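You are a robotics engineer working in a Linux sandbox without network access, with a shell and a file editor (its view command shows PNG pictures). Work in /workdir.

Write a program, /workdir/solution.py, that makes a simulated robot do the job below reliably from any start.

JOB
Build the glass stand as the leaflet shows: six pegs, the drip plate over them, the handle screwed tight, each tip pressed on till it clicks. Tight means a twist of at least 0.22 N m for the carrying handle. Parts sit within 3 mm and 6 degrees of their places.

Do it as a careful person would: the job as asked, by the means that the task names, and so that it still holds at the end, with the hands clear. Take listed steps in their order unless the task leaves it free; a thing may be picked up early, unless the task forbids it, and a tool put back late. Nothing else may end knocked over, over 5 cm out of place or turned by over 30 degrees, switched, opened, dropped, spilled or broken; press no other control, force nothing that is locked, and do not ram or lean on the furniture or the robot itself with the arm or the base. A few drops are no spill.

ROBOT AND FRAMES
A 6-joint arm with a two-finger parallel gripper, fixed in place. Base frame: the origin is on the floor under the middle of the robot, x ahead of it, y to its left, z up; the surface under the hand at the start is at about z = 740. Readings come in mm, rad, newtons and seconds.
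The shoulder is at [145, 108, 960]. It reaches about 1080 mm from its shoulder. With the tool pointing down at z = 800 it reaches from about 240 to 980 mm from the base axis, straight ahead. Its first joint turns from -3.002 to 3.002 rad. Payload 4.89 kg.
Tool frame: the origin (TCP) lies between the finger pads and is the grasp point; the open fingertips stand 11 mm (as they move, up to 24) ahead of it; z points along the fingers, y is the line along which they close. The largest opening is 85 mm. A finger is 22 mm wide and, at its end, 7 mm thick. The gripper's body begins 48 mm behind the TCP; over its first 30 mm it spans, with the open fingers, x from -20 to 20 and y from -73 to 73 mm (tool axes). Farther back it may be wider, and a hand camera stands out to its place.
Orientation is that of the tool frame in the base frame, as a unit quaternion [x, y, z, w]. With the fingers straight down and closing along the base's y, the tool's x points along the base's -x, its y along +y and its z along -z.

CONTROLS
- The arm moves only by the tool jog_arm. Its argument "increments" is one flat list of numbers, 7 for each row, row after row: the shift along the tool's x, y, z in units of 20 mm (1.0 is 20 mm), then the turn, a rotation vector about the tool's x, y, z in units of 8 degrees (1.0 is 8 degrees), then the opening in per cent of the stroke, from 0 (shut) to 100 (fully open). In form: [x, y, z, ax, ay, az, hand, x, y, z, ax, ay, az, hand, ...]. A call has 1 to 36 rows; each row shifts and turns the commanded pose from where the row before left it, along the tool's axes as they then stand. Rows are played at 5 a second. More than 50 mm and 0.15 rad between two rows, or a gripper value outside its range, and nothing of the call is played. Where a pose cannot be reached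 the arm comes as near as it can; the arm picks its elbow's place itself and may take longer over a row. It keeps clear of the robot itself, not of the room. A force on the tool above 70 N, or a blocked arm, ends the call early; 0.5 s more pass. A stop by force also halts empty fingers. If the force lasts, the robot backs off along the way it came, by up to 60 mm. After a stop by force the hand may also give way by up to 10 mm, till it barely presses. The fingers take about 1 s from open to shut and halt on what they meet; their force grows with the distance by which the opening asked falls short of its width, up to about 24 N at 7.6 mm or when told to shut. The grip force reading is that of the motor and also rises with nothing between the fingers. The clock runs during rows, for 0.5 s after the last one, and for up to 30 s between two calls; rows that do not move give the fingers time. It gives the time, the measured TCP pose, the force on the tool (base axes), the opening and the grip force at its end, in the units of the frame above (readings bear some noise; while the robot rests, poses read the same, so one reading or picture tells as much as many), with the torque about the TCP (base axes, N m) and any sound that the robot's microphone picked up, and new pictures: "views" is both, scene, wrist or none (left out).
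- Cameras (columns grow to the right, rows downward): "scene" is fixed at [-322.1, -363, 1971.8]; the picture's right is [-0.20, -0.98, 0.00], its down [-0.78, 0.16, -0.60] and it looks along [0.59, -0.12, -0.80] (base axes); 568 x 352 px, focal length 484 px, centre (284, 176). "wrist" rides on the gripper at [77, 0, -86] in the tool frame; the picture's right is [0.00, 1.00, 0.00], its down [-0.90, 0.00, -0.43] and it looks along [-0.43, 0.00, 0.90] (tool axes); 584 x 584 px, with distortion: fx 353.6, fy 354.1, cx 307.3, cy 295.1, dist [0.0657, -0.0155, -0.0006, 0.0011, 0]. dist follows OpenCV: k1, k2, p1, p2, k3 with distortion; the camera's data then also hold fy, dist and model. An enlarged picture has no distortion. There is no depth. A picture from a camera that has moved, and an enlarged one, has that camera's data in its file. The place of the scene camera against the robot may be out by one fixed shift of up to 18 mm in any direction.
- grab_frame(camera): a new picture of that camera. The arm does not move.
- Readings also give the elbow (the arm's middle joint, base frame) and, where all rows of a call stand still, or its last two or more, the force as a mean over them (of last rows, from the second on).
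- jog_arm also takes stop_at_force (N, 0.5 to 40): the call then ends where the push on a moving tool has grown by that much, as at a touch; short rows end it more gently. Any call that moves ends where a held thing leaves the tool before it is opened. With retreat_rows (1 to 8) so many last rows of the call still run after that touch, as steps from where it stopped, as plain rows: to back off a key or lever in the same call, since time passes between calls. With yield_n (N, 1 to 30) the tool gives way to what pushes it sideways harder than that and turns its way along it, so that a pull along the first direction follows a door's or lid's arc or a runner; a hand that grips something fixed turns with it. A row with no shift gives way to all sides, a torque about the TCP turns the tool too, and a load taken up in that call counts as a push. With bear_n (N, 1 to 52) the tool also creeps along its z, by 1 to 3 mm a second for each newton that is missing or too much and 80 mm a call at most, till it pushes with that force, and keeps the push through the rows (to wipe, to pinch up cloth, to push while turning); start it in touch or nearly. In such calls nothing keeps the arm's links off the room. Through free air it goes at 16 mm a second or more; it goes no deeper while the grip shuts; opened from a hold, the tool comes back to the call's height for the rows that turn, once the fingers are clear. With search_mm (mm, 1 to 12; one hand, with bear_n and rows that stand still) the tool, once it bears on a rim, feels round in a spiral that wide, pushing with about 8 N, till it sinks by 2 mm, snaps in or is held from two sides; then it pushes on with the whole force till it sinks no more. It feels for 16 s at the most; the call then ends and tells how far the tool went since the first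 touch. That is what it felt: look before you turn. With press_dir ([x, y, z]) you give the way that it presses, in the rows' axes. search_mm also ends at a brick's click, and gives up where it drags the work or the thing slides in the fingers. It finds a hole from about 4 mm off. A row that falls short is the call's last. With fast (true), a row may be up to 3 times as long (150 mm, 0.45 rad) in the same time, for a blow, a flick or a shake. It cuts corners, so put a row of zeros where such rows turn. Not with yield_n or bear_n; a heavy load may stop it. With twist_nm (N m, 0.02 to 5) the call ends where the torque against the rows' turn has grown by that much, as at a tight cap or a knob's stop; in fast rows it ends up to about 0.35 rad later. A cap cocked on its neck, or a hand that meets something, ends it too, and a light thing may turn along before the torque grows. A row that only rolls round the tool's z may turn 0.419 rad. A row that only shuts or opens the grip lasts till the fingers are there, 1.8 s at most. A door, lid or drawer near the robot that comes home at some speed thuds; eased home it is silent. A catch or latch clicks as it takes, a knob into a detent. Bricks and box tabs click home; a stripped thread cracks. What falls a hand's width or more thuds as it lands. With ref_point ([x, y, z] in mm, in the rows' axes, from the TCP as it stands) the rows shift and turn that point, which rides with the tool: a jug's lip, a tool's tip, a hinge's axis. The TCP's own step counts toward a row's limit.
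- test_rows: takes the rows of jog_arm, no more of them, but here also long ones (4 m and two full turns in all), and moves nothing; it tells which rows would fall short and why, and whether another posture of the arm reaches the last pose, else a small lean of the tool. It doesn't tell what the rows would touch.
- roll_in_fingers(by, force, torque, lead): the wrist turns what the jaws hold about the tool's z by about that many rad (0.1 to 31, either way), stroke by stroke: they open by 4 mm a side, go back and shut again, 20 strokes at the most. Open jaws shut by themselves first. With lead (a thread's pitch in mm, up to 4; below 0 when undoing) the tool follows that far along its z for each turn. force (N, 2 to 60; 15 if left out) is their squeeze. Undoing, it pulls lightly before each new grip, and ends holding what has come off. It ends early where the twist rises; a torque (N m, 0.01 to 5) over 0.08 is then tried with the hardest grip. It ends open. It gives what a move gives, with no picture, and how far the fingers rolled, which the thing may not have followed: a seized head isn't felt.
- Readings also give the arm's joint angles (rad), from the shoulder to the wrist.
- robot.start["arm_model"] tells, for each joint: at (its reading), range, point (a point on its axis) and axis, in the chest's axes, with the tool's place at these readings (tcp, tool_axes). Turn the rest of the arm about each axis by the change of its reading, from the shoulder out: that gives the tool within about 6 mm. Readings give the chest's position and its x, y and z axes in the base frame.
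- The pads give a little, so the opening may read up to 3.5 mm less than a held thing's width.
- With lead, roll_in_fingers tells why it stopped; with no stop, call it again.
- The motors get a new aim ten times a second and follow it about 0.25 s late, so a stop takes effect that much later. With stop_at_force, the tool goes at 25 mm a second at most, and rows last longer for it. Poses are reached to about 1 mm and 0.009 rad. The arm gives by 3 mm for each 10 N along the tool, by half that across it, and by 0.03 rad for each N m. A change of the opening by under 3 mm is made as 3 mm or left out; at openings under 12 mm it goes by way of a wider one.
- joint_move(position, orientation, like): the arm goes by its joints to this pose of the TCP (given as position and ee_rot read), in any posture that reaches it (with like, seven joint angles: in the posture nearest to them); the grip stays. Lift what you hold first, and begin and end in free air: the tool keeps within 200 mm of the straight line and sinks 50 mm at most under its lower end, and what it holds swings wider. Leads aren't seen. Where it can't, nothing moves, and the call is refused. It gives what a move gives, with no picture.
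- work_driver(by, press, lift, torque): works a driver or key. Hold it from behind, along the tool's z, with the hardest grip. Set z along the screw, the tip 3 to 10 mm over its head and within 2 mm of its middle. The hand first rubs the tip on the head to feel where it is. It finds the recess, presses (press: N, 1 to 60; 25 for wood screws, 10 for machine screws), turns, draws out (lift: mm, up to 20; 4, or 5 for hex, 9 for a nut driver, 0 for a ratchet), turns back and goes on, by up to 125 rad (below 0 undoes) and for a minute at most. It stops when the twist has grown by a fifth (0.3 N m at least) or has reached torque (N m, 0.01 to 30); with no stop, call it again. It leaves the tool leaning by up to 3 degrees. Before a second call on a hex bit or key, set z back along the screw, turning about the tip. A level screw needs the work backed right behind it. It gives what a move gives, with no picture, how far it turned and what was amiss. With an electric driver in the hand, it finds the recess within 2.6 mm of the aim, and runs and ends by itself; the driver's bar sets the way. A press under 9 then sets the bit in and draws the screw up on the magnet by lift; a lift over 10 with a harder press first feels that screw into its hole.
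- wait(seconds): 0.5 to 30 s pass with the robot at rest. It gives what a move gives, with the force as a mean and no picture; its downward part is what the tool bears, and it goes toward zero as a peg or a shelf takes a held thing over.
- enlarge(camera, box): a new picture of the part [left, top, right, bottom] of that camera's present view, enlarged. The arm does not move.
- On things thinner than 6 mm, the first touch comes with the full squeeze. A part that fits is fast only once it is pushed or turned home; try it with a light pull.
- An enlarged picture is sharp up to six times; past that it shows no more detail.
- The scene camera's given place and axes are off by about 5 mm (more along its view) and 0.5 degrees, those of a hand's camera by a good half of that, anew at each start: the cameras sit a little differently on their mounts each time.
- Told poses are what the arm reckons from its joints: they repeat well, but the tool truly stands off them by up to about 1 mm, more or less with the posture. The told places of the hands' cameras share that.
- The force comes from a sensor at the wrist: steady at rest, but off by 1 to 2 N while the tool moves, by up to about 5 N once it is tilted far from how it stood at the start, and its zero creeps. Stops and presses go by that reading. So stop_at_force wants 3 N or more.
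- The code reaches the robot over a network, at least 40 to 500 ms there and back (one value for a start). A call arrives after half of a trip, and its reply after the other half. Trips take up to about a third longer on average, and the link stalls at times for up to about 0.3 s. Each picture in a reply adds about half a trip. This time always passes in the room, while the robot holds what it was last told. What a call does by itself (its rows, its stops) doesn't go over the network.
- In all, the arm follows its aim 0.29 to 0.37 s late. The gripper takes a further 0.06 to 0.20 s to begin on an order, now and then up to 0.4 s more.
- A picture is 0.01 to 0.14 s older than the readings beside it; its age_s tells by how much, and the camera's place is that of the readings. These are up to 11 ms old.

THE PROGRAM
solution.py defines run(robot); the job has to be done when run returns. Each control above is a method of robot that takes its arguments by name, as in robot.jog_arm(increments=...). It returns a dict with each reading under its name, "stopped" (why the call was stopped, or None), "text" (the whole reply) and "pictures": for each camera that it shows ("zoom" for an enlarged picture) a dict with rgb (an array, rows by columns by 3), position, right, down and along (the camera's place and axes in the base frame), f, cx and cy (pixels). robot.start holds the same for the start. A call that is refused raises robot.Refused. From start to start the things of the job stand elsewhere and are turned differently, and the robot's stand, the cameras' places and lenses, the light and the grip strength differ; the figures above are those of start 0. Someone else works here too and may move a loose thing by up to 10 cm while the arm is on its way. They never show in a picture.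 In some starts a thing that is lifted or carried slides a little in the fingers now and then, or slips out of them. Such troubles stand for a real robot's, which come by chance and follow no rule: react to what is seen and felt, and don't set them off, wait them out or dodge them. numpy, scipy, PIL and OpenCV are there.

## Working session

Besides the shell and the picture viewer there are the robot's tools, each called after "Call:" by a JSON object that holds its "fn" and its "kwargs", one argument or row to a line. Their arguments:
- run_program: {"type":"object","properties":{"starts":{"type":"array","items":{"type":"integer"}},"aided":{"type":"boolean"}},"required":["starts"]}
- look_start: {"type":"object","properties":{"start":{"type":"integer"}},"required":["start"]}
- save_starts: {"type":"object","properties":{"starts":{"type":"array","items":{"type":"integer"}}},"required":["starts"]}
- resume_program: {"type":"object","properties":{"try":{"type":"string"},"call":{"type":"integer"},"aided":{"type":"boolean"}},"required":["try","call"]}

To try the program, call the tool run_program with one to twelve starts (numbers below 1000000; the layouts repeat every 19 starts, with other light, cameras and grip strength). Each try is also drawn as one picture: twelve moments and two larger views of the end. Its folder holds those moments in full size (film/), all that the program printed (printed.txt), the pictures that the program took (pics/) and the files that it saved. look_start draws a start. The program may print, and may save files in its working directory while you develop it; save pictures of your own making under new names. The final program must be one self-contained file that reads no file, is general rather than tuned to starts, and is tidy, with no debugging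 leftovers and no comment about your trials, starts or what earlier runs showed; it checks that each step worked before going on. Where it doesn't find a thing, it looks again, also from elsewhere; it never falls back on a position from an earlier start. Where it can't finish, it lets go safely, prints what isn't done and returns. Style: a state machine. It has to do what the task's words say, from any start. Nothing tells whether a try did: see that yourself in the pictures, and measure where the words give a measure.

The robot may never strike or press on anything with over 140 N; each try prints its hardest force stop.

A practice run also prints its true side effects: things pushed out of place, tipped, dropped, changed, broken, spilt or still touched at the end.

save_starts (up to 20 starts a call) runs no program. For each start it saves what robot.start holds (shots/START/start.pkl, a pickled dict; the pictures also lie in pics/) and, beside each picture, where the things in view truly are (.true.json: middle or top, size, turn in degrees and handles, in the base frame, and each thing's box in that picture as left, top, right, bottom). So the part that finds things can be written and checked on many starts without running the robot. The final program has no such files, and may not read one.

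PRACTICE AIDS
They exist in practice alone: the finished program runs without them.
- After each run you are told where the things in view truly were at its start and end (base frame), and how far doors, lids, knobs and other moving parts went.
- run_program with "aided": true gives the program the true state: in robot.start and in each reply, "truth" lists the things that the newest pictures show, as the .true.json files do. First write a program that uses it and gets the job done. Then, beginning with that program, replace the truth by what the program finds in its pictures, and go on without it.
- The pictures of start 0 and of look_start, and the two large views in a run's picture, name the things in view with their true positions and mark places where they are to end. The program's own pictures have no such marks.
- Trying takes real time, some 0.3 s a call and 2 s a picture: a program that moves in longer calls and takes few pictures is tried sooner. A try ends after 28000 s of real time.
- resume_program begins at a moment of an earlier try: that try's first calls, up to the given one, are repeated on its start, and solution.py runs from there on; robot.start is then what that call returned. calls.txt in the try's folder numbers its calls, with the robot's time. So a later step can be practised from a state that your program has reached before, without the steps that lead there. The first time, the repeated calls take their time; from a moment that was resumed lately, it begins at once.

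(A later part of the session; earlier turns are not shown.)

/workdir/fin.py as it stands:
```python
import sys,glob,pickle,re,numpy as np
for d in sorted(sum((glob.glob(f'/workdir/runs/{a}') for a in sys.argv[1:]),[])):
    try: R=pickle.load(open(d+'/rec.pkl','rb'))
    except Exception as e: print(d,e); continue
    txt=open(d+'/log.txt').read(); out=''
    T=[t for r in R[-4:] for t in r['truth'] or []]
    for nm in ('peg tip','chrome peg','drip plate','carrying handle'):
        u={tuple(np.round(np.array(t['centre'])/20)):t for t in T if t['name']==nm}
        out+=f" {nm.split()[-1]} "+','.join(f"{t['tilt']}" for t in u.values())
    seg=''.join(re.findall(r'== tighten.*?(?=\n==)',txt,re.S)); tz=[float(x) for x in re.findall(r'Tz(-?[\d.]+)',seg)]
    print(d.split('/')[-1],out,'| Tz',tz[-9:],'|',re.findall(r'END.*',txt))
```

Call:
{"fn": "run_program", "kwargs": {
  "starts": [194,205,206,207,208,209,210,211,212,213,214,215]
}}

```text
start 194: the program ran to its end; ended at 754 s after 382 calls; force stops 0; side effects: none; picture: runs/031_start194/film.png
truly, at the start (base frame, mm): chrome peg middle [398.0, -660.0, 813.0], turned -135.0 degrees; chrome peg middle [363.0, -695.0, 813.0], turned -135.0 degrees; chrome peg middle [328.0, -730.0, 813.0], turned -135.0 degrees; chrome peg middle [434.0, -695.0, 813.0], turned -135.0 degrees; chrome peg middle [398.0, -730.0, 813.0], turned -135.0 degrees; chrome peg middle [363.0, -766.0, 813.0], turned -135.0 degrees; drip plate middle [728.0, -286.0, 752.0], turned 96.0 degrees; carrying handle middle [344.0, -419.0, 758.0], turned -169.0 degrees; peg tip middle [230.0, -676.0, 750.0], turned -163.0 degrees; peg tip middle [328.0, -510.0, 750.0], turned 115.0 degrees; peg tip middle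 [563.0, -666.0, 750.0], turned 7.0 degrees; peg tip middle [227.0, -569.0, 750.0], turned -17.0 degrees; peg tip middle [313.0, -644.0, 750.0], turned -101.0 degrees; peg tip middle [395.0, -868.0, 750.0], turned -146.0 degrees
truly, at the end (base frame, mm): chrome peg middle [592.0, -437.0, 813.0], turned -135.0 degrees; chrome peg middle [616.0, -524.0, 813.0], turned -135.0 degrees; chrome peg middle [552.0, -587.0, 813.0], turned -135.0 degrees; chrome peg middle [505.0, -414.0, 813.0], turned -135.0 degrees; chrome peg middle [442.0, -477.0, 813.0], turned -135.0 degrees; chrome peg middle [465.0, -564.0, 813.0], turned -135.0 degrees; drip plate middle [529.0, -501.0, 778.0], turned 105.0 degrees; carrying handle middle [529.0, -500.0, 865.0], turned 165.0 degrees; peg tip middle [505.0, -414.0, 878.0], turned 123.0 degrees; peg tip middle [552.0, -587.0, 878.0], turned 55.0 degrees; peg tip middle [616.0, -524.0, 878.0], turned -53.0 degrees; peg tip middle [465.0, -564.0, 878.0], turned 162.0 degrees; peg tip middle [592.0, -437.0, 878.0], turned 20.0 degrees; peg tip middle [442.0, -477.0, 878.0], turned -130.0 degrees
The glass stand is built.

start 205: the program ran to its end; ended at 726 s after 371 calls; force stops 0; side effects: none; picture: runs/031_start205/film.png
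truly, at the start (base frame, mm): chrome peg middle [434.0, -624.0, 813.0], turned -135.0 degrees; chrome peg middle [398.0, -660.0, 813.0], turned -135.0 degrees; chrome peg middle [363.0, -695.0, 813.0], turned -135.0 degrees; chrome peg middle [469.0, -660.0, 813.0], turned -135.0 degrees; chrome peg middle [434.0, -695.0, 813.0], turned -135.0 degrees; chrome peg middle [398.0, -730.0, 813.0], turned -135.0 degrees; drip plate middle [775.0, -157.0, 752.0], turned 126.0 degrees; carrying handle middle [515.0, -266.0, 758.0], turned 87.0 degrees; peg tip middle [218.0, -656.0, 750.0], turned -126.0 degrees; peg tip middle [346.0, -417.0, 750.0], turned -156.0 degrees; peg tip middle [262.0, -554.0, 750.0], turned -144.0 degrees; peg tip middle [607.0, -640.0, 750.0], turned -14.0 degrees; peg tip middle [501.0, -728.0, 750.0], turned -173.0 degrees; peg tip middle [279.0, -674.0, 750.0], turned 45.0 degrees
truly, at the end (base frame, mm): chrome peg middle [628.0, -401.0, 813.0], turned -135.0 degrees; chrome peg middle [651.0, -488.0, 813.0], turned -135.0 degrees; chrome peg middle [588.0, -552.0, 813.0], turned -135.0 degrees; chrome peg middle [541.0, -378.0, 813.0], turned -135.0 degrees; chrome peg middle [477.0, -442.0, 813.0], turned -135.0 degrees; chrome peg middle [501.0, -529.0, 813.0], turned -135.0 degrees; drip plate middle [564.0, -465.0, 778.0], turned 105.0 degrees; carrying handle middle [564.0, -465.0, 865.0], turned -178.0 degrees; peg tip middle [477.0, -442.0, 878.0], turned -112.0 degrees; peg tip middle [588.0, -552.0, 878.0], turned 144.0 degrees; peg tip middle [501.0, -529.0, 878.0], turned 35.0 degrees; peg tip middle [651.0, -488.0, 878.0], turned -43.0 degrees; peg tip middle [628.0, -401.0, 878.0], turned -54.0 degrees; peg tip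 middle [541.0, -378.0, 878.0], turned -30.0 degrees
The glass stand is built.

start 206: the program ran to its end; ended at 826 s after 378 calls; force stops 0; side effects: none; picture: runs/031_start206/film.png
truly, at the start (base frame, mm): chrome peg middle [434.0, -553.0, 813.0], turned -135.0 degrees; chrome peg middle [398.0, -589.0, 813.0], turned -135.0 degrees; chrome peg middle [363.0, -624.0, 813.0], turned -135.0 degrees; chrome peg middle [469.0, -589.0, 813.0], turned -135.0 degrees; chrome peg middle [434.0, -624.0, 813.0], turned -135.0 degrees; chrome peg middle [398.0, -660.0, 813.0], turned -135.0 degrees; drip plate middle [745.0, -101.0, 752.0], turned 148.0 degrees; carrying handle middle [459.0, -207.0, 758.0], turned 86.0 degrees; peg tip middle [420.0, -725.0, 750.0], turned -106.0 degrees; peg tip middle [228.0, -447.0, 750.0], turned -14.0 degrees; peg tip middle [689.0, -511.0, 750.0], turned -92.0 degrees; peg tip middle [368.0, -397.0, 750.0], turned -64.0 degrees; peg tip middle [428.0, -492.0, 750.0], turned -33.0 degrees; peg tip middle [492.0, -702.0, 750.0], turned -170.0 degrees
truly, at the end (base frame, mm): chrome peg middle [628.0, -331.0, 813.0], turned -135.0 degrees; chrome peg middle [651.0, -418.0, 813.0], turned -135.0 degrees; chrome peg middle [588.0, -481.0, 813.0], turned -135.0 degrees; chrome peg middle [541.0, -308.0, 813.0], turned -135.0 degrees; chrome peg middle [477.0, -372.0, 813.0], turned -135.0 degrees; chrome peg middle [501.0, -458.0, 813.0], turned -134.0 degrees; drip plate middle [565.0, -394.0, 778.0], turned 165.0 degrees; carrying handle middle [564.0, -394.0, 865.0], turned -166.0 degrees; peg tip middle [477.0, -371.0, 878.0], turned -76.0 degrees; peg tip middle [541.0, -308.0,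 878.0], turned -90.0 degrees; peg tip middle [588.0, -481.0, 878.0], turned 179.0 degrees; peg tip middle [628.0, -331.0, 878.0], turned 57.0 degrees; peg tip middle [651.0, -418.0, 878.0], turned -124.0 degrees; peg tip middle [501.0, -458.0, 878.0], turned 11.0 degrees
The glass stand is built.

start 207: the program ran to its end; ended at 1036 s after 559 calls; force stops 0; side effects: none; picture: runs/031_start207/film.png
truly, at the start (base frame, mm): chrome peg middle [469.0, -589.0, 813.0], turned -135.0 degrees; chrome peg middle [434.0, -624.0, 813.0], turned -135.0 degrees; chrome peg middle [398.0, -660.0, 813.0], turned -135.0 degrees; chrome peg middle [504.0, -624.0, 813.0], turned -135.0 degrees; chrome peg middle [469.0, -660.0, 813.0], turned -135.0 degrees; chrome peg middle [434.0, -695.0, 813.0], turned -135.0 degrees; drip plate middle [870.0, -203.0, 752.0], turned -128.0 degrees; carrying handle middle [392.0, -332.0, 758.0], turned 23.0 degrees; peg tip middle [218.0, -643.0, 750.0], turned -92.0 degrees; peg tip middle [448.0, -493.0, 750.0], turned 57.0 degrees; peg tip middle [590.0, -651.0, 750.0], turned 38.0 degrees; peg tip middle [621.0, -245.0, 750.0], turned 0.0 degrees; peg tip middle [323.0, -556.0, 750.0], turned 69.0 degrees; peg tip middle [250.0, -480.0, 750.0], turned -25.0 degrees
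truly, at the end (base frame, mm): chrome peg middle [663.0, -366.0, 813.0], turned -135.0 degrees; chrome peg middle [686.0, -453.0, 813.0], turned -134.0 degrees; chrome peg middle [623.0, -517.0, 813.0], turned -135.0 degrees; chrome peg middle [576.0, -343.0, 813.0], turned -136.0 degrees; chrome peg middle [513.0, -406.0, 813.0], turned -135.0 degrees; chrome peg middle [536.0, -493.0, 813.0], turned -135.0 degrees; drip plate middle [599.0, -429.0, 778.0], turned -135.0 degrees; carrying handle middle [600.0, -430.0, 865.0], turned 79.0 degrees; peg tip middle [576.0, -343.0, 878.0], turned -167.0 degrees; peg tip middle [623.0, -517.0, 878.0], turned -22.0 degrees; peg tip middle [513.0, -406.0, 878.0], turned -74.0 degrees; peg tip middle [663.0, -366.0, 878.0], turned -170.0 degrees; peg tip middle [536.0, -493.0, 878.0], turned 155.0 degrees
set_tip: the tip did not go down to its seat
The glass stand is built.

start 208: the program ran to its end; ended at 920 s after 438 calls; force stops 0; side effects: none; picture: runs/031_start208/film.png
truly, at the start (base frame, mm): chrome peg middle [328.0, -589.0, 813.0], turned -135.0 degrees; chrome peg middle [292.0, -624.0, 813.0], turned -135.0 degrees; chrome peg middle [257.0, -660.0, 813.0], turned -135.0 degrees; chrome peg middle [363.0, -624.0, 813.0], turned -135.0 degrees; chrome peg middle [328.0, -660.0, 813.0], turned -135.0 degrees; chrome peg middle [292.0, -695.0, 813.0], turned -135.0 degrees; drip plate middle [722.0, -214.0, 752.0], turned 57.0 degrees; carrying handle middle [550.0, -152.0, 758.0], turned 48.0 degrees; peg tip middle [423.0, -252.0, 750.0], turned 146.0 degrees; peg tip middle [401.0, -777.0, 750.0], turned -78.0 degrees; peg tip middle [431.0, -734.0, 750.0], turned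 -12.0 degrees; peg tip middle [165.0, -741.0, 750.0], turned -100.0 degrees; peg tip middle [69.0, -522.0, 750.0], turned -30.0 degrees; peg tip middle [151.0, -659.0, 750.0], turned 14.0 degrees
truly, at the end (base frame, mm): chrome peg middle [525.0, -369.0, 813.0], turned -137.0 degrees; chrome peg middle [546.0, -456.0, 813.0], turned -137.0 degrees; chrome peg middle [480.0, -517.0, 813.0], turned -136.0 degrees; chrome peg middle [439.0, -343.0, 813.0], turned -137.0 degrees; chrome peg middle [374.0, -404.0, 813.0], turned -137.0 degrees; chrome peg middle [394.0, -492.0, 813.0], turned -137.0 degrees; drip plate middle [460.0, -430.0, 778.0], turned 43.0 degrees; carrying handle middle [460.0, -430.0, 865.0], turned 174.0 degrees; peg tip middle [546.0, -456.0, 878.0], turned 116.0 degrees; peg tip middle [525.0, -369.0, 878.0], turned 42.0 degrees; peg tip middle [480.0, -518.0, 878.0], turned -98.0 degrees; peg tip middle [374.0, -404.0, 878.0], turned -71.0 degrees; peg tip middle [439.0, -343.0, 878.0], turned -119.0 degrees; peg tip middle [394.0, -492.0, 878.0], turned -167.0 degrees
set_plate: the arm did not get where it was sent (stopped in row 8: the held thing left the tool; the commanded pose is now the measured one)
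set_plate: the arm did not get where it was sent (stopped in row 8: the held thing left the tool; the commanded pose is now the measured one)
The glass stand is built.

start 209: the program ran to its end; ended at 737 s after 382 calls; force stops 0; side effects: none; picture: runs/031_start209/film.png
truly, at the start (base frame, mm): chrome peg middle [363.0, -624.0, 813.0], turned -135.0 degrees; chrome peg middle [328.0, -660.0, 813.0], turned -135.0 degrees; chrome peg middle [292.0, -695.0, 813.0], turned -135.0 degrees; chrome peg middle [398.0, -660.0, 813.0], turned -135.0 degrees; chrome peg middle [363.0, -695.0, 813.0], turned -135.0 degrees; chrome peg middle [328.0, -730.0, 813.0], turned -135.0 degrees; drip plate middle [831.0, -278.0, 752.0], turned -35.0 degrees; carrying handle middle [649.0, -358.0, 758.0], turned -30.0 degrees; peg tip middle [273.0, -464.0, 750.0], turned -64.0 degrees; peg tip middle [247.0, -573.0, 750.0], turned 100.0 degrees; peg tip middle [373.0, -560.0, 750.0], turned 111.0 degrees; peg tip middle [393.0, -345.0, 750.0], turned -33.0 degrees; peg tip middle [316.0, -806.0, 750.0], turned -97.0 degrees; peg tip middle [213.0, -474.0, 750.0], turned -151.0 degrees
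truly, at the end (base frame, mm): chrome peg middle [557.0, -402.0, 813.0], turned -135.0 degrees; chrome peg middle [580.0, -488.0, 813.0], turned -135.0 degrees; chrome peg middle [517.0, -552.0, 813.0], turned -134.0 degrees; chrome peg middle [470.0, -378.0, 813.0], turned -135.0 degrees; chrome peg middle [406.0, -442.0, 813.0], turned -135.0 degrees; chrome peg middle [430.0, -528.0, 813.0], turned -135.0 degrees; drip plate middle [493.0, -465.0, 778.0], turned -15.0 degrees; carrying handle middle [494.0, -465.0, 865.0], turned 86.0 degrees; peg tip middle [557.0, -402.0, 878.0], turned 63.0 degrees; peg tip middle [430.0, -528.0, 878.0], turned -78.0 degrees; peg tip middle [580.0, -488.0, 878.0], turned 51.0 degrees; peg tip middle [517.0, -552.0, 878.0], turned -94.0 degrees; peg tip middle [406.0, -442.0, 878.0], turned -52.0 degrees; peg tip middle [470.0, -378.0, 878.0], turned 118.0 degrees
The glass stand is built.

start 210: the program ran to its end; ended at 755 s after 383 calls; force stops 0; side effects: none; picture: runs/031_start210/film.png
truly, at the start (base frame, mm): chrome peg middle [398.0, -589.0, 813.0], turned -135.0 degrees; chrome peg middle [363.0, -624.0, 813.0], turned -135.0 degrees; chrome peg middle [328.0, -660.0, 813.0], turned -135.0 degrees; chrome peg middle [434.0, -624.0, 813.0], turned -135.0 degrees; chrome peg middle [398.0, -660.0, 813.0], turned -135.0 degrees; chrome peg middle [363.0, -695.0, 813.0], turned -135.0 degrees; drip plate middle [744.0, -128.0, 752.0], turned -173.0 degrees; carrying handle middle [319.0, -473.0, 758.0], turned 172.0 degrees; peg tip middle [434.0, -810.0, 750.0], turned 89.0 degrees; peg tip middle [578.0, -224.0, 750.0], turned 43.0 degrees; peg tip middle [501.0, -606.0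, 750.0], turned -137.0 degrees; peg tip middle [214.0, -505.0, 750.0], turned 112.0 degrees; peg tip middle [154.0, -523.0, 750.0], turned 124.0 degrees; peg tip middle [501.0, -711.0, 750.0], turned -30.0 degrees
truly, at the end (base frame, mm): chrome peg middle [593.0, -366.0, 813.0], turned -135.0 degrees; chrome peg middle [616.0, -453.0, 813.0], turned -135.0 degrees; chrome peg middle [552.0, -516.0, 813.0], turned -135.0 degrees; chrome peg middle [506.0, -343.0, 813.0], turned -135.0 degrees; chrome peg middle [442.0, -406.0, 813.0], turned -135.0 degrees; chrome peg middle [465.0, -493.0, 813.0], turned -135.0 degrees; drip plate middle [528.0, -430.0, 778.0], turned 165.0 degrees; carrying handle middle [529.0, -429.0, 865.0], turned -154.0 degrees; peg tip middle [442.0, -406.0, 878.0], turned 103.0 degrees; peg tip middle [552.0, -516.0, 878.0], turned -16.0 degrees; peg tip middle [616.0, -453.0, 878.0], turned -169.0 degrees; peg tip middle [465.0, -493.0, 878.0], turned -67.0 degrees; peg tip middle [506.0, -343.0, 878.0], turned 48.0 degrees; peg tip middle [593.0, -366.0, 878.0], turned 44.0 degrees
The glass stand is built.

start 211: the program ran to its end; ended at 800 s after 383 calls; force stops 0; side effects: none; picture: runs/031_start211/film.png
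truly, at the start (base frame, mm): chrome peg middle [433.0, -624.0, 813.0], turned -135.0 degrees; chrome peg middle [398.0, -660.0, 813.0], turned -135.0 degrees; chrome peg middle [363.0, -695.0, 813.0], turned -135.0 degrees; chrome peg middle [469.0, -660.0, 813.0], turned -135.0 degrees; chrome peg middle [433.0, -695.0, 813.0], turned -135.0 degrees; chrome peg middle [398.0, -730.0, 813.0], turned -135.0 degrees; drip plate middle [747.0, -276.0, 752.0], turned 139.0 degrees; carrying handle middle [457.0, -274.0, 752.0], turned -133.0 degrees; peg tip middle [425.0, -350.0, 750.0], turned -82.0 degrees; peg tip middle [296.0, -515.0, 750.0], turned -138.0 degrees; peg tip middle [302.0, -575.0, 750.0], turned 94.0 degrees; peg tip middle [352.0, -531.0, 750.0], turned 85.0 degrees; peg tip middle [423.0, -546.0, 750.0], turned -119.0 degrees; peg tip middle [264.0, -658.0, 750.0], turned -173.0 degrees
truly, at the end (base frame, mm): chrome peg middle [628.0, -402.0, 813.0], turned -135.0 degrees; chrome peg middle [651.0, -489.0, 813.0], turned -135.0 degrees; chrome peg middle [587.0, -552.0, 813.0], turned -135.0 degrees; chrome peg middle [540.0, -378.0, 813.0], turned -136.0 degrees; chrome peg middle [477.0, -442.0, 813.0], turned -135.0 degrees; chrome peg middle [500.0, -529.0, 813.0], turned -135.0 degrees; drip plate middle [563.0, -465.0, 778.0], turned 165.0 degrees; carrying handle middle [564.0, -465.0, 865.0], turned -147.0 degrees; peg tip middle [587.0, -552.0, 878.0], turned -143.0 degrees; peg tip middle [500.0, -529.0, 878.0], turned 42.0 degrees; peg tip middle [540.0, -378.0, 878.0], turned 19.0 degrees; peg tip middle [628.0, -402.0, 878.0], turned -155.0 degrees; peg tip middle [651.0, -489.0, 878.0], turned 165.0 degrees; peg tip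 middle [477.0, -442.0, 878.0], turned -158.0 degrees
The glass stand is built.

start 212: the program ran to its end; ended at 741 s after 385 calls; force stops 0; side effects: none; picture: runs/031_start212/film.png
truly, at the start (base frame, mm): chrome peg middle [433.0, -624.0, 813.0], turned -135.0 degrees; chrome peg middle [398.0, -660.0, 813.0], turned -135.0 degrees; chrome peg middle [363.0, -695.0, 813.0], turned -135.0 degrees; chrome peg middle [469.0, -660.0, 813.0], turned -135.0 degrees; chrome peg middle [433.0, -695.0, 813.0], turned -135.0 degrees; chrome peg middle [398.0, -730.0, 813.0], turned -135.0 degrees; drip plate middle [862.0, -249.0, 752.0], turned 86.0 degrees; carrying handle middle [737.0, -409.0, 758.0], turned 131.0 degrees; peg tip middle [590.0, -654.0, 750.0], turned 40.0 degrees; peg tip middle [392.0, -564.0, 750.0], turned 102.0 degrees; peg tip middle [540.0, -287.0, 750.0], turned 163.0 degrees; peg tip middle [272.0, -748.0, 750.0], turned -75.0 degrees; peg tip middle [329.0, -617.0, 750.0], turned 19.0 degrees; peg tip middle [293.0, -455.0, 750.0], turned -116.0 degrees
truly, at the end (base frame, mm): chrome peg middle [628.0, -402.0, 813.0], turned -135.0 degrees; chrome peg middle [651.0, -489.0, 813.0], turned -135.0 degrees; chrome peg middle [587.0, -552.0, 813.0], turned -135.0 degrees; chrome peg middle [541.0, -378.0, 813.0], turned -135.0 degrees; chrome peg middle [477.0, -442.0, 813.0], turned -136.0 degrees; chrome peg middle [500.0, -529.0, 813.0], turned -136.0 degrees; drip plate middle [564.0, -464.0, 778.0], turned 105.0 degrees; carrying handle middle [564.0, -465.0, 865.0], turned -160.0 degrees; peg tip middle [587.0, -552.0, 878.0], turned -20.0 degrees; peg tip middle [628.0, -402.0, 878.0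], turned -138.0 degrees; peg tip middle [651.0, -489.0, 878.0], turned 118.0 degrees; peg tip middle [477.0, -442.0, 878.0], turned -61.0 degrees; peg tip middle [541.0, -378.0, 878.0], turned -55.0 degrees; peg tip middle [500.0, -529.0, 878.0], turned 64.0 degrees
The glass stand is built.

start 213: the program ran to its end; ended at 728 s after 378 calls; force stops 0; side effects: none; picture: runs/031_start213/film.png
truly, at the start (base frame, mm): chrome peg middle [398.0, -660.0, 813.0], turned -135.0 degrees; chrome peg middle [363.0, -695.0, 813.0], turned -135.0 degrees; chrome peg middle [328.0, -730.0, 813.0], turned -135.0 degrees; chrome peg middle [434.0, -695.0, 813.0], turned -135.0 degrees; chrome peg middle [398.0, -730.0, 813.0], turned -135.0 degrees; chrome peg middle [363.0, -766.0, 813.0], turned -135.0 degrees; drip plate middle [728.0, -286.0, 752.0], turned 96.0 degrees; carrying handle middle [344.0, -419.0, 758.0], turned -169.0 degrees; peg tip middle [230.0, -676.0, 750.0], turned -163.0 degrees; peg tip middle [328.0, -510.0, 750.0], turned 115.0 degrees; peg tip middle [563.0, -666.0, 750.0], turned 7.0 degrees; peg tip middle [227.0, -569.0, 750.0], turned -17.0 degrees; peg tip middle [313.0, -644.0, 750.0], turned -101.0 degrees; peg tip middle [395.0, -868.0, 750.0], turned -146.0 degrees
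truly, at the end (base frame, mm): chrome peg middle [593.0, -437.0, 813.0], turned -135.0 degrees; chrome peg middle [616.0, -524.0, 813.0], turned -135.0 degrees; chrome peg middle [552.0, -588.0, 813.0], turned -135.0 degrees; chrome peg middle [506.0, -414.0, 813.0], turned -135.0 degrees; chrome peg middle [442.0, -478.0, 813.0], turned -135.0 degrees; chrome peg middle [465.0, -564.0, 813.0], turned -134.0 degrees; drip plate middle [529.0, -501.0, 778.0], turned 105.0 degrees; carrying handle middle [529.0, -500.0, 865.0], turned -174.0 degrees; peg tip middle [506.0, -414.0, 878.0], turned 123.0 degrees; peg tip middle [552.0, -587.0, 878.0], turned 54.0 degrees; peg tip middle [616.0, -524.0, 878.0], turned -53.0 degrees; peg tip middle [465.0, -564.0, 878.0], turned 159.0 degrees; peg tip middle [593.0, -437.0, 878.0], turned 22.0 degrees; peg tip middle [442.0, -478.0, 878.0], turned -130.0 degrees
The glass stand is built.

start 214: the program ran to its end; ended at 767 s after 378 calls; force stops 0; side effects: none; picture: runs/031_start214/film.png
truly, at the start (base frame, mm): chrome peg middle [433.0, -624.0, 813.0], turned -135.0 degrees; chrome peg middle [398.0, -660.0, 813.0], turned -135.0 degrees; chrome peg middle [363.0, -695.0, 813.0], turned -135.0 degrees; chrome peg middle [469.0, -660.0, 813.0], turned -135.0 degrees; chrome peg middle [433.0, -695.0, 813.0], turned -135.0 degrees; chrome peg middle [398.0, -730.0, 813.0], turned -135.0 degrees; drip plate middle [729.0, -203.0, 752.0], turned 37.0 degrees; carrying handle middle [434.0, -401.0, 758.0], turned -136.0 degrees; peg tip middle [185.0, -617.0, 750.0], turned 83.0 degrees; peg tip middle [529.0, -275.0, 750.0], turned -4.0 degrees; peg tip middle [317.0, -515.0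, 750.0], turned -174.0 degrees; peg tip middle [417.0, -790.0, 750.0], turned 104.0 degrees; peg tip middle [326.0, -416.0, 750.0], turned -180.0 degrees; peg tip middle [244.0, -482.0, 750.0], turned -110.0 degrees
truly, at the end (base frame, mm): chrome peg middle [628.0, -402.0, 813.0], turned -135.0 degrees; chrome peg middle [651.0, -489.0, 813.0], turned -135.0 degrees; chrome peg middle [587.0, -552.0, 813.0], turned -135.0 degrees; chrome peg middle [541.0, -378.0, 813.0], turned -135.0 degrees; chrome peg middle [477.0, -442.0, 813.0], turned -135.0 degrees; chrome peg middle [500.0, -529.0, 813.0], turned -135.0 degrees; drip plate middle [564.0, -465.0, 778.0], turned 45.0 degrees; carrying handle middle [564.0, -465.0, 865.0], turned -149.0 degrees; peg tip middle [477.0, -442.0, 878.0], turned 173.0 degrees; peg tip middle [651.0, -489.0, 878.0], turned -34.0 degrees; peg tip middle [628.0, -402.0, 878.0], turned -55.0 degrees; peg tip middle [541.0, -378.0, 878.0], turned -76.0 degrees; peg tip middle [587.0, -552.0, 878.0], turned 121.0 degrees; peg tip middle [500.0, -529.0, 878.0], turned 69.0 degrees
The glass stand is built.

start 215: the program ran to its end; ended at 915 s after 372 calls; force stops 0; side effects: none; picture: runs/031_start215/film.png
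truly, at the start (base frame, mm): chrome peg middle [363.0, -695.0, 813.0], turned -135.0 degrees; chrome peg middle [327.0, -730.0, 813.0], turned -135.0 degrees; chrome peg middle [292.0, -766.0, 813.0], turned -135.0 degrees; chrome peg middle [398.0, -730.0, 813.0], turned -135.0 degrees; chrome peg middle [363.0, -766.0, 813.0], turned -135.0 degrees; chrome peg middle [327.0, -801.0, 813.0], turned -135.0 degrees; drip plate middle [791.0, -269.0, 752.0], turned -173.0 degrees; carrying handle middle [560.0, -371.0, 758.0], turned -44.0 degrees; peg tip middle [454.0, -375.0, 750.0], turned 163.0 degrees; peg tip middle [334.0, -616.0, 750.0], turned -51.0 degrees; peg tip middle [276.0, -656.0, 750.0], turned -32.0 degrees; peg tip middle [472.0, -723.0, 750.0], turned -49.0 degrees; peg tip middle [576.0, -665.0, 750.0], turned -59.0 degrees; peg tip middle [187.0, -660.0, 750.0], turned 110.0 degrees
truly, at the end (base frame, mm): chrome peg middle [557.0, -473.0, 813.0], turned -135.0 degrees; chrome peg middle [581.0, -559.0, 813.0], turned -135.0 degrees; chrome peg middle [517.0, -623.0, 813.0], turned -135.0 degrees; chrome peg middle [470.0, -449.0, 813.0], turned -119.0 degrees; chrome peg middle [406.0, -513.0, 813.0], turned -135.0 degrees; chrome peg middle [430.0, -600.0, 813.0], turned -135.0 degrees; drip plate middle [495.0, -536.0, 778.0], turned 165.0 degrees; carrying handle middle [494.0, -536.0, 865.0], turned -14.0 degrees; peg tip middle [581.0, -559.0, 878.0], turned -78.0 degrees; peg tip middle [430.0, -600.0, 878.0], turned -170.0 degrees; peg tip middle [406.0, -513.0, 878.0], turned 90.0 degrees; peg tip middle [557.0, -473.0, 878.0], turned 148.0 degrees; peg tip middle [517.0, -623.0, 878.0], turned 121.0 degrees; peg tip middle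 [470.0, -449.0, 878.0], turned 80.0 degrees
The glass stand is built.
```

```bash
cd /workdir && python3 fin.py '031_*'; grep -n "TROUBLE\|^== \|fitted" runs/031_start207/log.txt | tail -40 | cut -c1-330
```

```text
031_start194  tip  peg  plate  handle  | Tz [0.02, -0.34, 0.39, 0.5, -0.01, -0.01, 0.01, 0.01, 0.02] | ['END troubles 0 calls 382 clock 754.3 cpu 25']
031_start205  tip  peg  plate  handle  | Tz [0.02, -0.1, 0.41, 0.52, 0.01, 0.01, 0.01, 0.01, 0.01] | ['END troubles 0 calls 371 clock 726.4 cpu 25']
031_start206  tip  peg  plate  handle  | Tz [0.4, 0.47, -0.01, -0.02, -0.01, 0.0, -0.02, -0.01, 0.0] | ['END troubles 0 calls 378 clock 825.6 cpu 25']
031_start207  tip  peg  plate  handle  | Tz [0.25, 0.3, 0.38, 0.46, 0.02, 0.0, 0.0, 0.0, 0.04] | ['END troubles 1 calls 559 clock 1035.6 cpu 32']
031_start208  tip  peg  plate  handle  | Tz [0.21, 0.34, 0.36, 0.39, -0.01, -0.02, 0.01, 0.01, -0.01] | ['END troubles 2 calls 438 clock 920.4 cpu 32']
031_start209  tip  peg  plate  handle  | Tz [0.26, 0.34, 0.41, 0.5, -0.01, -0.01, -0.01, -0.01, 0.0] | ['END troubles 0 calls 382 clock 736.7 cpu 25']
031_start210  tip  peg  plate  handle  | Tz [0.35, 0.44, -0.01, -0.01, 0.0, 0.0, 0.0, 0.0, 0.0] | ['END troubles 0 calls 383 clock 754.7 cpu 25']
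031_start211  tip  peg  plate  handle  | Tz [0.0, -0.01, -0.38, 0.44, 0.01, 0.02, 0.01, 0.0, 0.01] | ['END troubles 0 calls 383 clock 799.6 cpu 25']
031_start212  tip  peg  plate  handle  | Tz [0.33, 0.41, 0.53, 0.0, -0.01, 0.0, -0.01, -0.02, 0.03] | ['END troubles 0 calls 385 clock 740.5 cpu 26']
031_start213  tip  peg  plate  handle  | Tz [0.21, 0.27, 0.33, 0.39, -0.01, -0.01, -0.01, -0.02, -0.01] | ['END troubles 0 calls 378 clock 727.8 cpu 24']
031_start214  tip  peg  plate  handle  | Tz [0.0, 0.01, -0.48, 0.54, 0.0, -0.01, -0.01, -0.02, 0.01] | ['END troubles 0 calls 378 clock 767.2 cpu 25']
031_start215  tip  peg  plate  handle  | Tz [0.31, 0.34, 0.43, 0.58, 0.02, -0.01, 0.0, 0.01, 0.01] | ['END troubles 0 calls 372 clock 914.7 cpu 25']
174:== survey #132 [231.7] 
184:  fitted {'peg': [0, 1, 2, 3, 4, 5], 'drip plate': [], 'handle': [], 'tip': []} loose [('drip plate', 868, -201, 751, 0), ('handle', 393, -330, 761, 90), ('tip', 591, -649, 750, 0), ('tip', 219, -640, 750, 0), ('tip', 323, -554, 750, 0), ('tip', 448, -490, 750, 0), ('tip', 250, -478, 750, 0), ('tip', 620, -244, 752, 90)] mis
185:== fetch #145 [250.0] drip plate[ 868. -201.  751.]
193:== set_plate #152 [269.8] 
208:== survey #161 [295.4] 
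218:  fitted {'peg': [0, 1, 2, 3, 4, 5], 'drip plate': [0], 'handle': [], 'tip': []} loose [('handle', 393, -330, 761, 89), ('tip', 591, -649, 750, 0), ('tip', 219, -640, 750, 0), ('tip', 323, -554, 750, 0), ('tip', 250, -478, 750, 0), ('tip', 449, -490, 750, 0), ('tip', 620, -243, 752, 90)] missing [] base [ 599.7  -427.84  739
219:== fetch #174 [312.9] handle[ 393. -330.  761.]
227:== set_down #181 [329.1] 
240:== fetch #188 [344.5] handle[ 430. -358.  815.]
247:== set_handle #194 [355.3] 
259:== tighten #199 [367.1] 
300:== survey #240 [499.8] 
310:  fitted {'peg': [0, 1, 2, 3, 4, 5], 'drip plate': [0], 'handle': [0], 'tip': []} loose [('tip', 591, -648, 750, 0), ('tip', 219, -641, 750, 0), ('tip', 323, -554, 750, 0), ('tip', 449, -490, 750, 0), ('tip', 251, -477, 750, 0), ('tip', 621, -243, 752, 90)] missing [] base [ 598.96 -428.4   739.46]  cpu 1.1
311:== fetch #253 [516.5] tip[ 449. -490.  750.]
319:== set_tip #260 [529.1] 
335:== fetch #269 [547.8] tip[ 591. -648.  750.]
342:== set_tip #275 [558.2] 
359:== fetch #285 [575.1] tip[ 323. -554.  750.]
368:== set_tip #293 [588.0] 
386:== fetch #304 [610.6] tip[ 251. -477.  750.]
394:== set_tip #311 [624.1] 
410:== fetch #320 [644.0] tip[ 219. -641.  750.]
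419:== set_tip #328 [657.0] 
435:== fetch #337 [676.9] tip[ 621. -243.  752.]
442:== set_down #343 [689.1] 
454:== fetch #349 [699.7] tip[ 669. -208.  752.]
467:== set_down #361 [720.5] 
488:== fetch #371 [740.3] tip[ 669. -208.  750.]
498:== set_tip #380 [753.1] 
629:!! TROUBLE set_tip the tip did not go down to its seat
630:== recover #486 [902.6] 
637:== survey #495 [925.7] 
647:  fitted {'peg': [0, 1, 2, 3, 4, 5], 'drip plate': [0], 'handle': [0], 'tip': [0, 1, 3, 4, 5]} loose [('tip', 663, -206, 752, 90)] missing [] base [ 599.92 -428.07  739.46]  cpu 1.0
648:== fetch #508 [941.8] tip[ 663. -206.  752.]
658:== set_down #517 [958.6] 
679:== fetch #527 [977.7] tip[ 700. -148.  750.]
686:== set_tip #533 [988.0] 
702:== survey #542 [1006.3] 
713:  fitted {'peg': [0, 1, 2, 3, 4, 5], 'drip plate': [0], 'handle': [0], 'tip': [0, 1, 2, 3, 4, 5]} loose [] missing [] base [ 599.9  -428.23  739.46]  cpu 0.7
714:== leave #556 [1031.8] 
```

View /workdir/runs/031_start207/film.png

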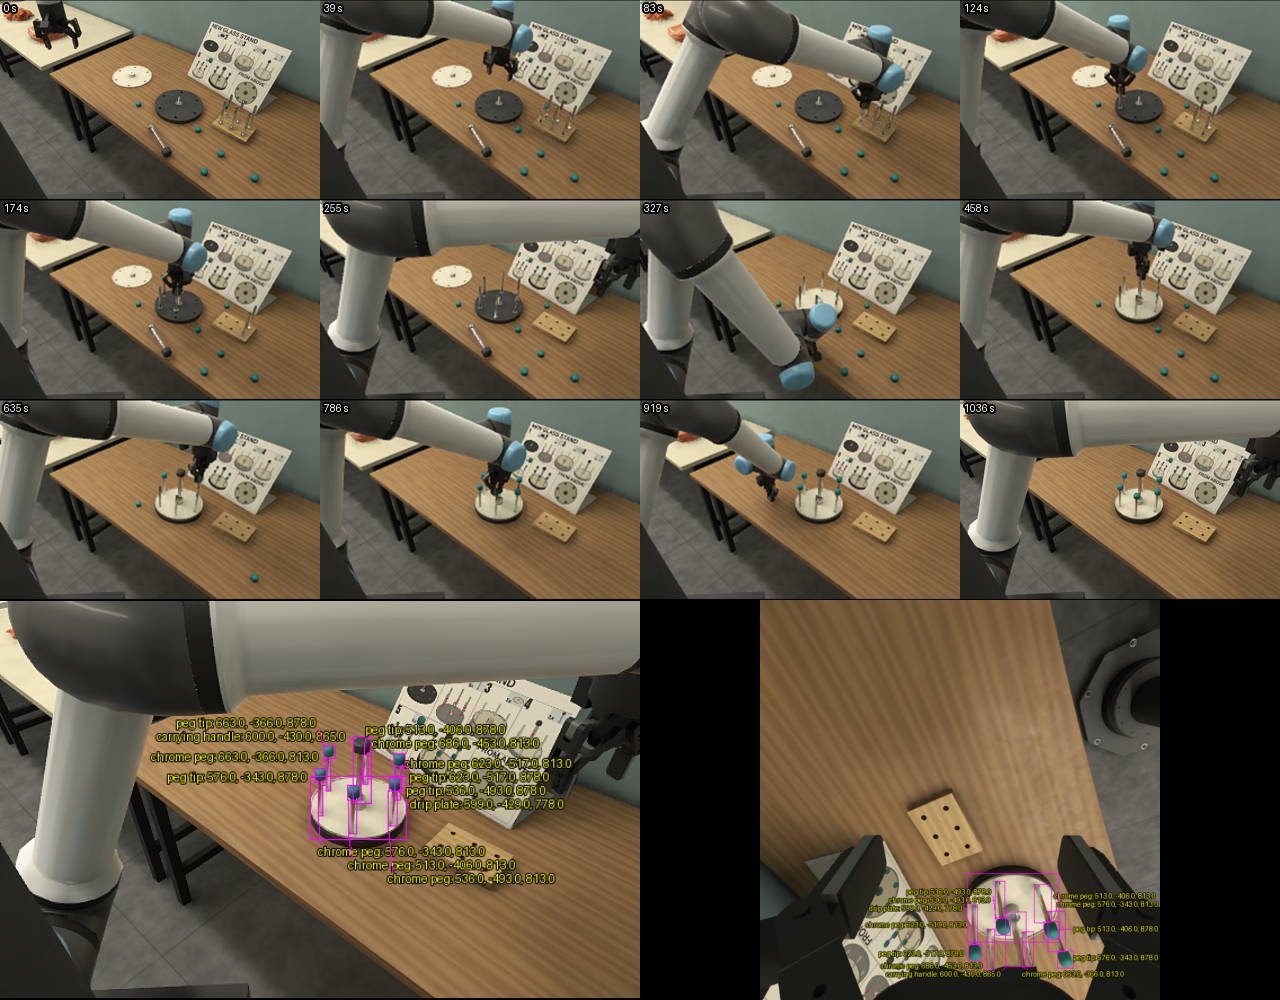

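```bash
cd /workdir && sed -n 435,500p runs/031_start207/log.txt | cut -c1-200; grep -n "fitted" runs/031_start207/log.txt | head -1 | cut -c1-700; grep -n "def find_tips" -A45 src/e_survey.py; grep -n "def fit_resting" -A25 src/*.py
```

```text
== fetch #337 [676.9] tip[ 621. -243.  752.]
  #339 [683.0] 26r g52  p[621.2, -242.3, 830.8] F[-0.1, 0.3, 0.5] Tz0.02 w43.6 j6 1.55 
  #340 pic
  fit tip q0.69 d[ 2.82 -0.86  0.  ] tool[10.19  2.42 78.84] ax[-981.18 -193.09] 
  #341 [684.8] 4r g52  p[623.0, -241.7, 812.6] F[-0.4, 0.1, 0.7] Tz0.03 w43.6 j6 1.744 
  #342 [687.3] 9r g52 {'stop_at_force': 5} p[623.1, -241.9, 771.2] F[-0.4, -0.4, 0.4] Tz0.04 w43.6 j6 1.744 
  #343 [689.1] 2r g0  p[623.0, -241.8, 771.4] F[-0.2, -0.1, 1.0] Tz0.05 w21.2 j6 1.744 
== set_down #343 [689.1] 
  #345 [693.9] 18r g0  p[670.2, -207.5, 816.3] F[-0.4, 0.2, 0.3] Tz0.04 w21.2 j6 2.075 
  #346 pic
  fit tip q0.50 d[ 0.35  0.44 -0.06] tool[ 9.29 -0.21 19.53] ax[-999.99   -0.  ] 
  fit tip q0.50 d[ 0.32  0.44 -0.05] tool[ 9.27 -0.22 19.52] ax[-999.99   -0.  ] 
  fit tip q0.50 d[ 1.93  1.01 -4.94] tool[10.95  0.11 17.42] ax[-999.99   -0.  ] 
  fit tip q0.48 d[-0.19  0.03  5.78] tool[ 8.62 -0.12 20.68] ax[-999.99   -0.  ] 
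  fit tip q0.35 d[-2.44 -1.05  9.74] tool[ 6.12 -0.34 23.72] ax[-999.99   -0.  ] 
  fit tip q0.29 d[-0.1   0.21 -1.25] tool[ 8.72 -0.3  41.72] ax[-999.99   -0.  ] 
  #347 [695.8] 4r g0  p[669.9, -208.0, 783.6] F[-0.3, 0.2, 0.1] Tz0.03 w21.2 j6 2.075 
  #348 [698.2] 11r g0 {'stop_at_force': 4} p[669.5, -208.0, 771.3] F[0.0, 0.3, 0.5] Tz0.02 w21.2 j6 2.082 stopped in row 9: touch; 's line, as far along as the tool got
  #349 [699.7] 2r g52  p[669.5, -208.0, 771.3] F[-0.1, 0.2, 0.4] Tz0.03 w43.9 j6 2.082 
== fetch #349 [699.7] tip[ 669. -208.  752.]
  #351 [707.9] 36r g52  p[660.4, -214.0, 827.6] F[-0.3, 0.3, -0.5] Tz-0.03 w43.9 j6 -1.114 
  #352 [710.0] 7r g52  p[660.0, -214.5, 827.4] F[-0.4, 0.3, -0.9] Tz-0.03 w43.9 j6 -1.26 
  #353 pic
  fit tip q0.73 d[-8.5  -4.23  0.  ] tool[39.54  1.34 65.32] ax[764.62 -23.51] 
  #355 [712.3] 6r g52  p[651.7, -218.3, 827.5] F[-0.5, 0.2, -0.7] Tz-0.03 w43.9 j6 -1.318 
  #356 pic
  fit tip q0.73 d[-0.26 -0.3   0.  ] tool[32.97 -0.28 71.  ] ax[764.42  18.19] 
  #357 [713.9] 3r g52  p[650.7, -217.8, 809.9] F[-0.6, 0.6, -0.2] Tz-0.05 w43.9 j6 -1.293 
  #358 [715.0] 2r g52  p[651.6, -218.9, 809.8] F[-0.8, 0.3, -0.4] Tz-0.04 w43.9 j6 -1.293 
  #359 [716.2] 2r g52  p[651.6, -218.9, 809.8] F[-0.6, 0.5, -0.3] Tz-0.05 w43.9 j6 -1.293 
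  #360 [718.8] 9r g52 {'stop_at_force': 5} p[651.0, -219.0, 766.8] F[-0.8, 0.5, -0.6] Tz-0.06 w43.9 j6 -1.295 
  #361 [720.5] 2r g0  p[650.9, -219.0, 767.0] F[-0.8, 0.7, 0.5] Tz-0.04 w21.2 j6 -1.295 
== set_down #361 [720.5] 
  #363 [728.8] 36r g0  p[662.5, -195.5, 850.8] F[-0.7, 0.7, 1.0] Tz0.04 w21.2 j6 -2.628 
  #364 [730.6] 5r g0  p[661.8, -195.4, 805.8] F[-0.4, 0.5, 0.9] Tz0.02 w21.2 j6 -2.628 
  #365 pic
  fit tip q0.56 d[ 1.61 -2.15 -4.64] tool[-8.62 -0.33 30.46] ax[764.24  -0.  ] 
  fit tip q0.48 d[ 1.59 -2.11 -4.32] tool[-8.4  -0.34 30.22] ax[764.24  -0.  ] 
  fit tip q0.48 d[ 0.78 -0.58  0.32] tool[-0.66 -0.38 21.37] ax[764.24  -0.  ] 
  fit tip q0.65 d[ 1.82 -2.71 -1.22] tool[-10.96  -0.24  33.23] ax[764.24  -0.  ] 
  fit tip q0.73 d[ 1.98 -3.61  1.89] tool[-13.37   0.06  36.41] ax[764.24  -0.  ] 
  fit tip q0.63 d[ 2.04 -4.45  6.43] tool[-14.75   0.43  38.57] ax[764.24  -0.  ] 
  #367 [734.3] 12r g0  p[660.3, -191.7, 818.0] F[-0.3, 0.2, 0.6] Tz0.04 w21.2 j6 -2.632 
  #368 pic
  fit tip q0.81 d[0.04 0.04 0.71] tool[-12.84   0.01  35.93] ax[764.24   0.  ] 
  fit tip q0.77 d[0.04 0.02 0.68] tool[-12.85   0.02  35.97] ax[764.24   0.  ] 
  fit tip q0.65 d[-0.09  1.01 -2.1 ] tool[-10.23  -0.36  32.54] ax[764.24   0.  ] 
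  fit tip q0.67 d[ 0.12 -0.78  5.04] tool[-14.39   0.35  38.23] ax[764.24   0.  ] 
  fit tip q0.38 d[ 0.53 -2.12  4.02] tool[-19.61   0.67  44.47] ax[764.24   0.  ] 
  fit tip q0.44 d[ 1.38 -3.42 -0.2 ] tool[-27.16   0.58  52.91] ax[764.24   0.  ] 
  #369 [736.1] 4r g0  p[659.8, -191.8, 784.0] F[-0.5, -0.1, 1.3] Tz0.07 w21.2 j6 -2.634 
  #370 [738.7] 11r g0 {'stop_at_force': 4} p[659.8, -191.6, 770.6] F[0.0, 0.3, 1.6] Tz0.02 w21.2 j6 -2.623 stopped in row 10: touch; 's line, as far along as the tool got
  #371 [740.3] 2r g52  p[659.8, -191.6, 770.6] F[-0.6, 0.2, 0.9] Tz0.07 w43.9 j6 -2.623 
== fetch #371 [740.3] tip[ 669. -208.  750.]
  #373 [744.9] 17r g52  p[668.6, -208.5, 816.3] F[-0.3, 0.0, 0.6] Tz0.03 w43.9 j6 -2.634 
  #374 pic
  fit tip q0.65 d[-6.11 -0.22  0.  ] tool[-3.2   4.92 76.83] ax[5.47 1.47] 
  #376 [747.4] 6r g52  p[663.0, -208.1, 816.5] F[-0.4, 0.3, 0.3] Tz0.03 w43.9 j6 -2.639 
  #377 pic
  fit tip q0.56 d[0.13 0.14 0.  ] tool[-0.1   0.09 77.04] ax[5.47 1.47] 
  #378 [748.7] 2r g52  p[663.2, -208.4, 808.4] F[-0.1, 0.3, 0.3] Tz0.04 w43.9 j6 -2.642 
  #379 [751.3] 9r g52 {'stop_at_force': 5} p[663.0, -208.4, 766.1] F[-0.1, 0.0, 0.1] Tz0.02 w43.9 j6 -2.642 
  #380 [753.1] 2r g0  p[663.0, -208.4, 766.6] F[-0.2, 0.3, 1.1] Tz0.02 w20.3 j6 -2.642 
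== set_tip #380 [753.1] 
  #382 [761.3] 36r g0  p[613.0, -274.3, 938.9] F[-0.1, 0.2, 0.0] Tz0.01 w20.3 j6 -0.942 
  #383 [769.3] 36r g0  p[513.0, -404.8, 982.7] F[0.3, 0.4, 0.2] Tz0.02 w20.3 j6 2.433 
35:  fitted {'peg': [], 'drip plate': [], 'handle': [], 'tip': []} loose [('drip plate', 868, -201, 751, 0), ('handle', 393, -330, 761, 90), ('tip', 219, -640, 750, 0), ('tip', 323, -554, 750, 0), ('tip', 250, -478, 750, 0), ('tip', 448, -490, 750, 0), ('tip', 621, -243, 752, 90), ('tip', 591, -649, 750, 0), ('peg', 399, -658, 813, 0), ('peg', 435, -622, 813, 0), ('peg', 470, -587, 813, 0), ('peg', 506, -622, 813, 0), ('peg', 434, -694, 813, 0), ('peg', 470, -658, 813, 0)] missing [] base [ 599.92 -428.18  739.46]  cpu 4.9
193:def find_tips(views, grid, table, allowed):
194-    spots = grid.peaks(grid.mean(grid.cut(views, "teal", table + TIP_HEIGHT / 2), 8) * allowed, 0.35, 22, 9)
195-    return best_fits(TIP, [fit_tip(views, spot, table) for spot in spots])
src/e_survey.py:122:def fit_resting(views, kind, guess, spans=USUAL):
src/e_survey.py-123-    """Fits a part that stands or lies at the guess's height. It takes several views to tell a rod's slope."""
src/e_survey.py-124-    if guess.lean < 0.5:
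src/e_survey.py-125-        doubt = (4, 4, 0, 0, 0, 0.05 * (kind is PLATE))
src/e_survey.py-126-    elif kind is TIP:
src/e_survey.py-127-        doubt = (0, 5, 5, 0.3, 0, 0)
src/e_survey.py-128-    else:
src/e_survey.py-129-        doubt = (3, 5, 8, 0.1, 0.06, 0) if len(views) > 1 else (0, 5, 8, 0.1, 0, 0)
src/e_survey.py-130-    return fit_part(views, kind.shape, guess, doubt, kind.length / 2, spans)
src/e_survey.py-131-
src/e_survey.py-132-
src/e_survey.py-133-def fit_tip(views, place, table):
src/e_survey.py-134-    """Fits a tip at about this place: standing or, if that is clearly better, on its side."""
src/e_survey.py-135-    pose, quality = fit_resting(views, TIP, Pose.upright(at_height(place, table)), NARROW)
src/e_survey.py-136-    if not 0.3 < quality < 0.9:
src/e_survey.py-137-        return pose, quality
src/e_survey.py-138-    guesses = [Pose.along(at_height(pose.p, table + TIP_RADIUS) - axis * TIP_HEIGHT / 2, axis)
src/e_survey.py-139-               for axis in ring(1, 0, count=10)]
src/e_survey.py-140-    lying = max((fit_resting(views, TIP, guess, NARROW) for guess in guesses), key=lambda fit: fit[1])
src/e_survey.py-141-    return lying if lying[1] > quality + 0.1 else (pose, quality)
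src/e_survey.py-142-
src/e_survey.py-143-
src/e_survey.py-144-def best_fits(kind, fits):
src/e_survey.py-145-    """The things that these fits show, the surest first, each of them once."""
src/e_survey.py-146-    found = []
src/e_survey.py-147-    for pose, quality in sorted(fits, key=lambda fit: -fit[1]):
```

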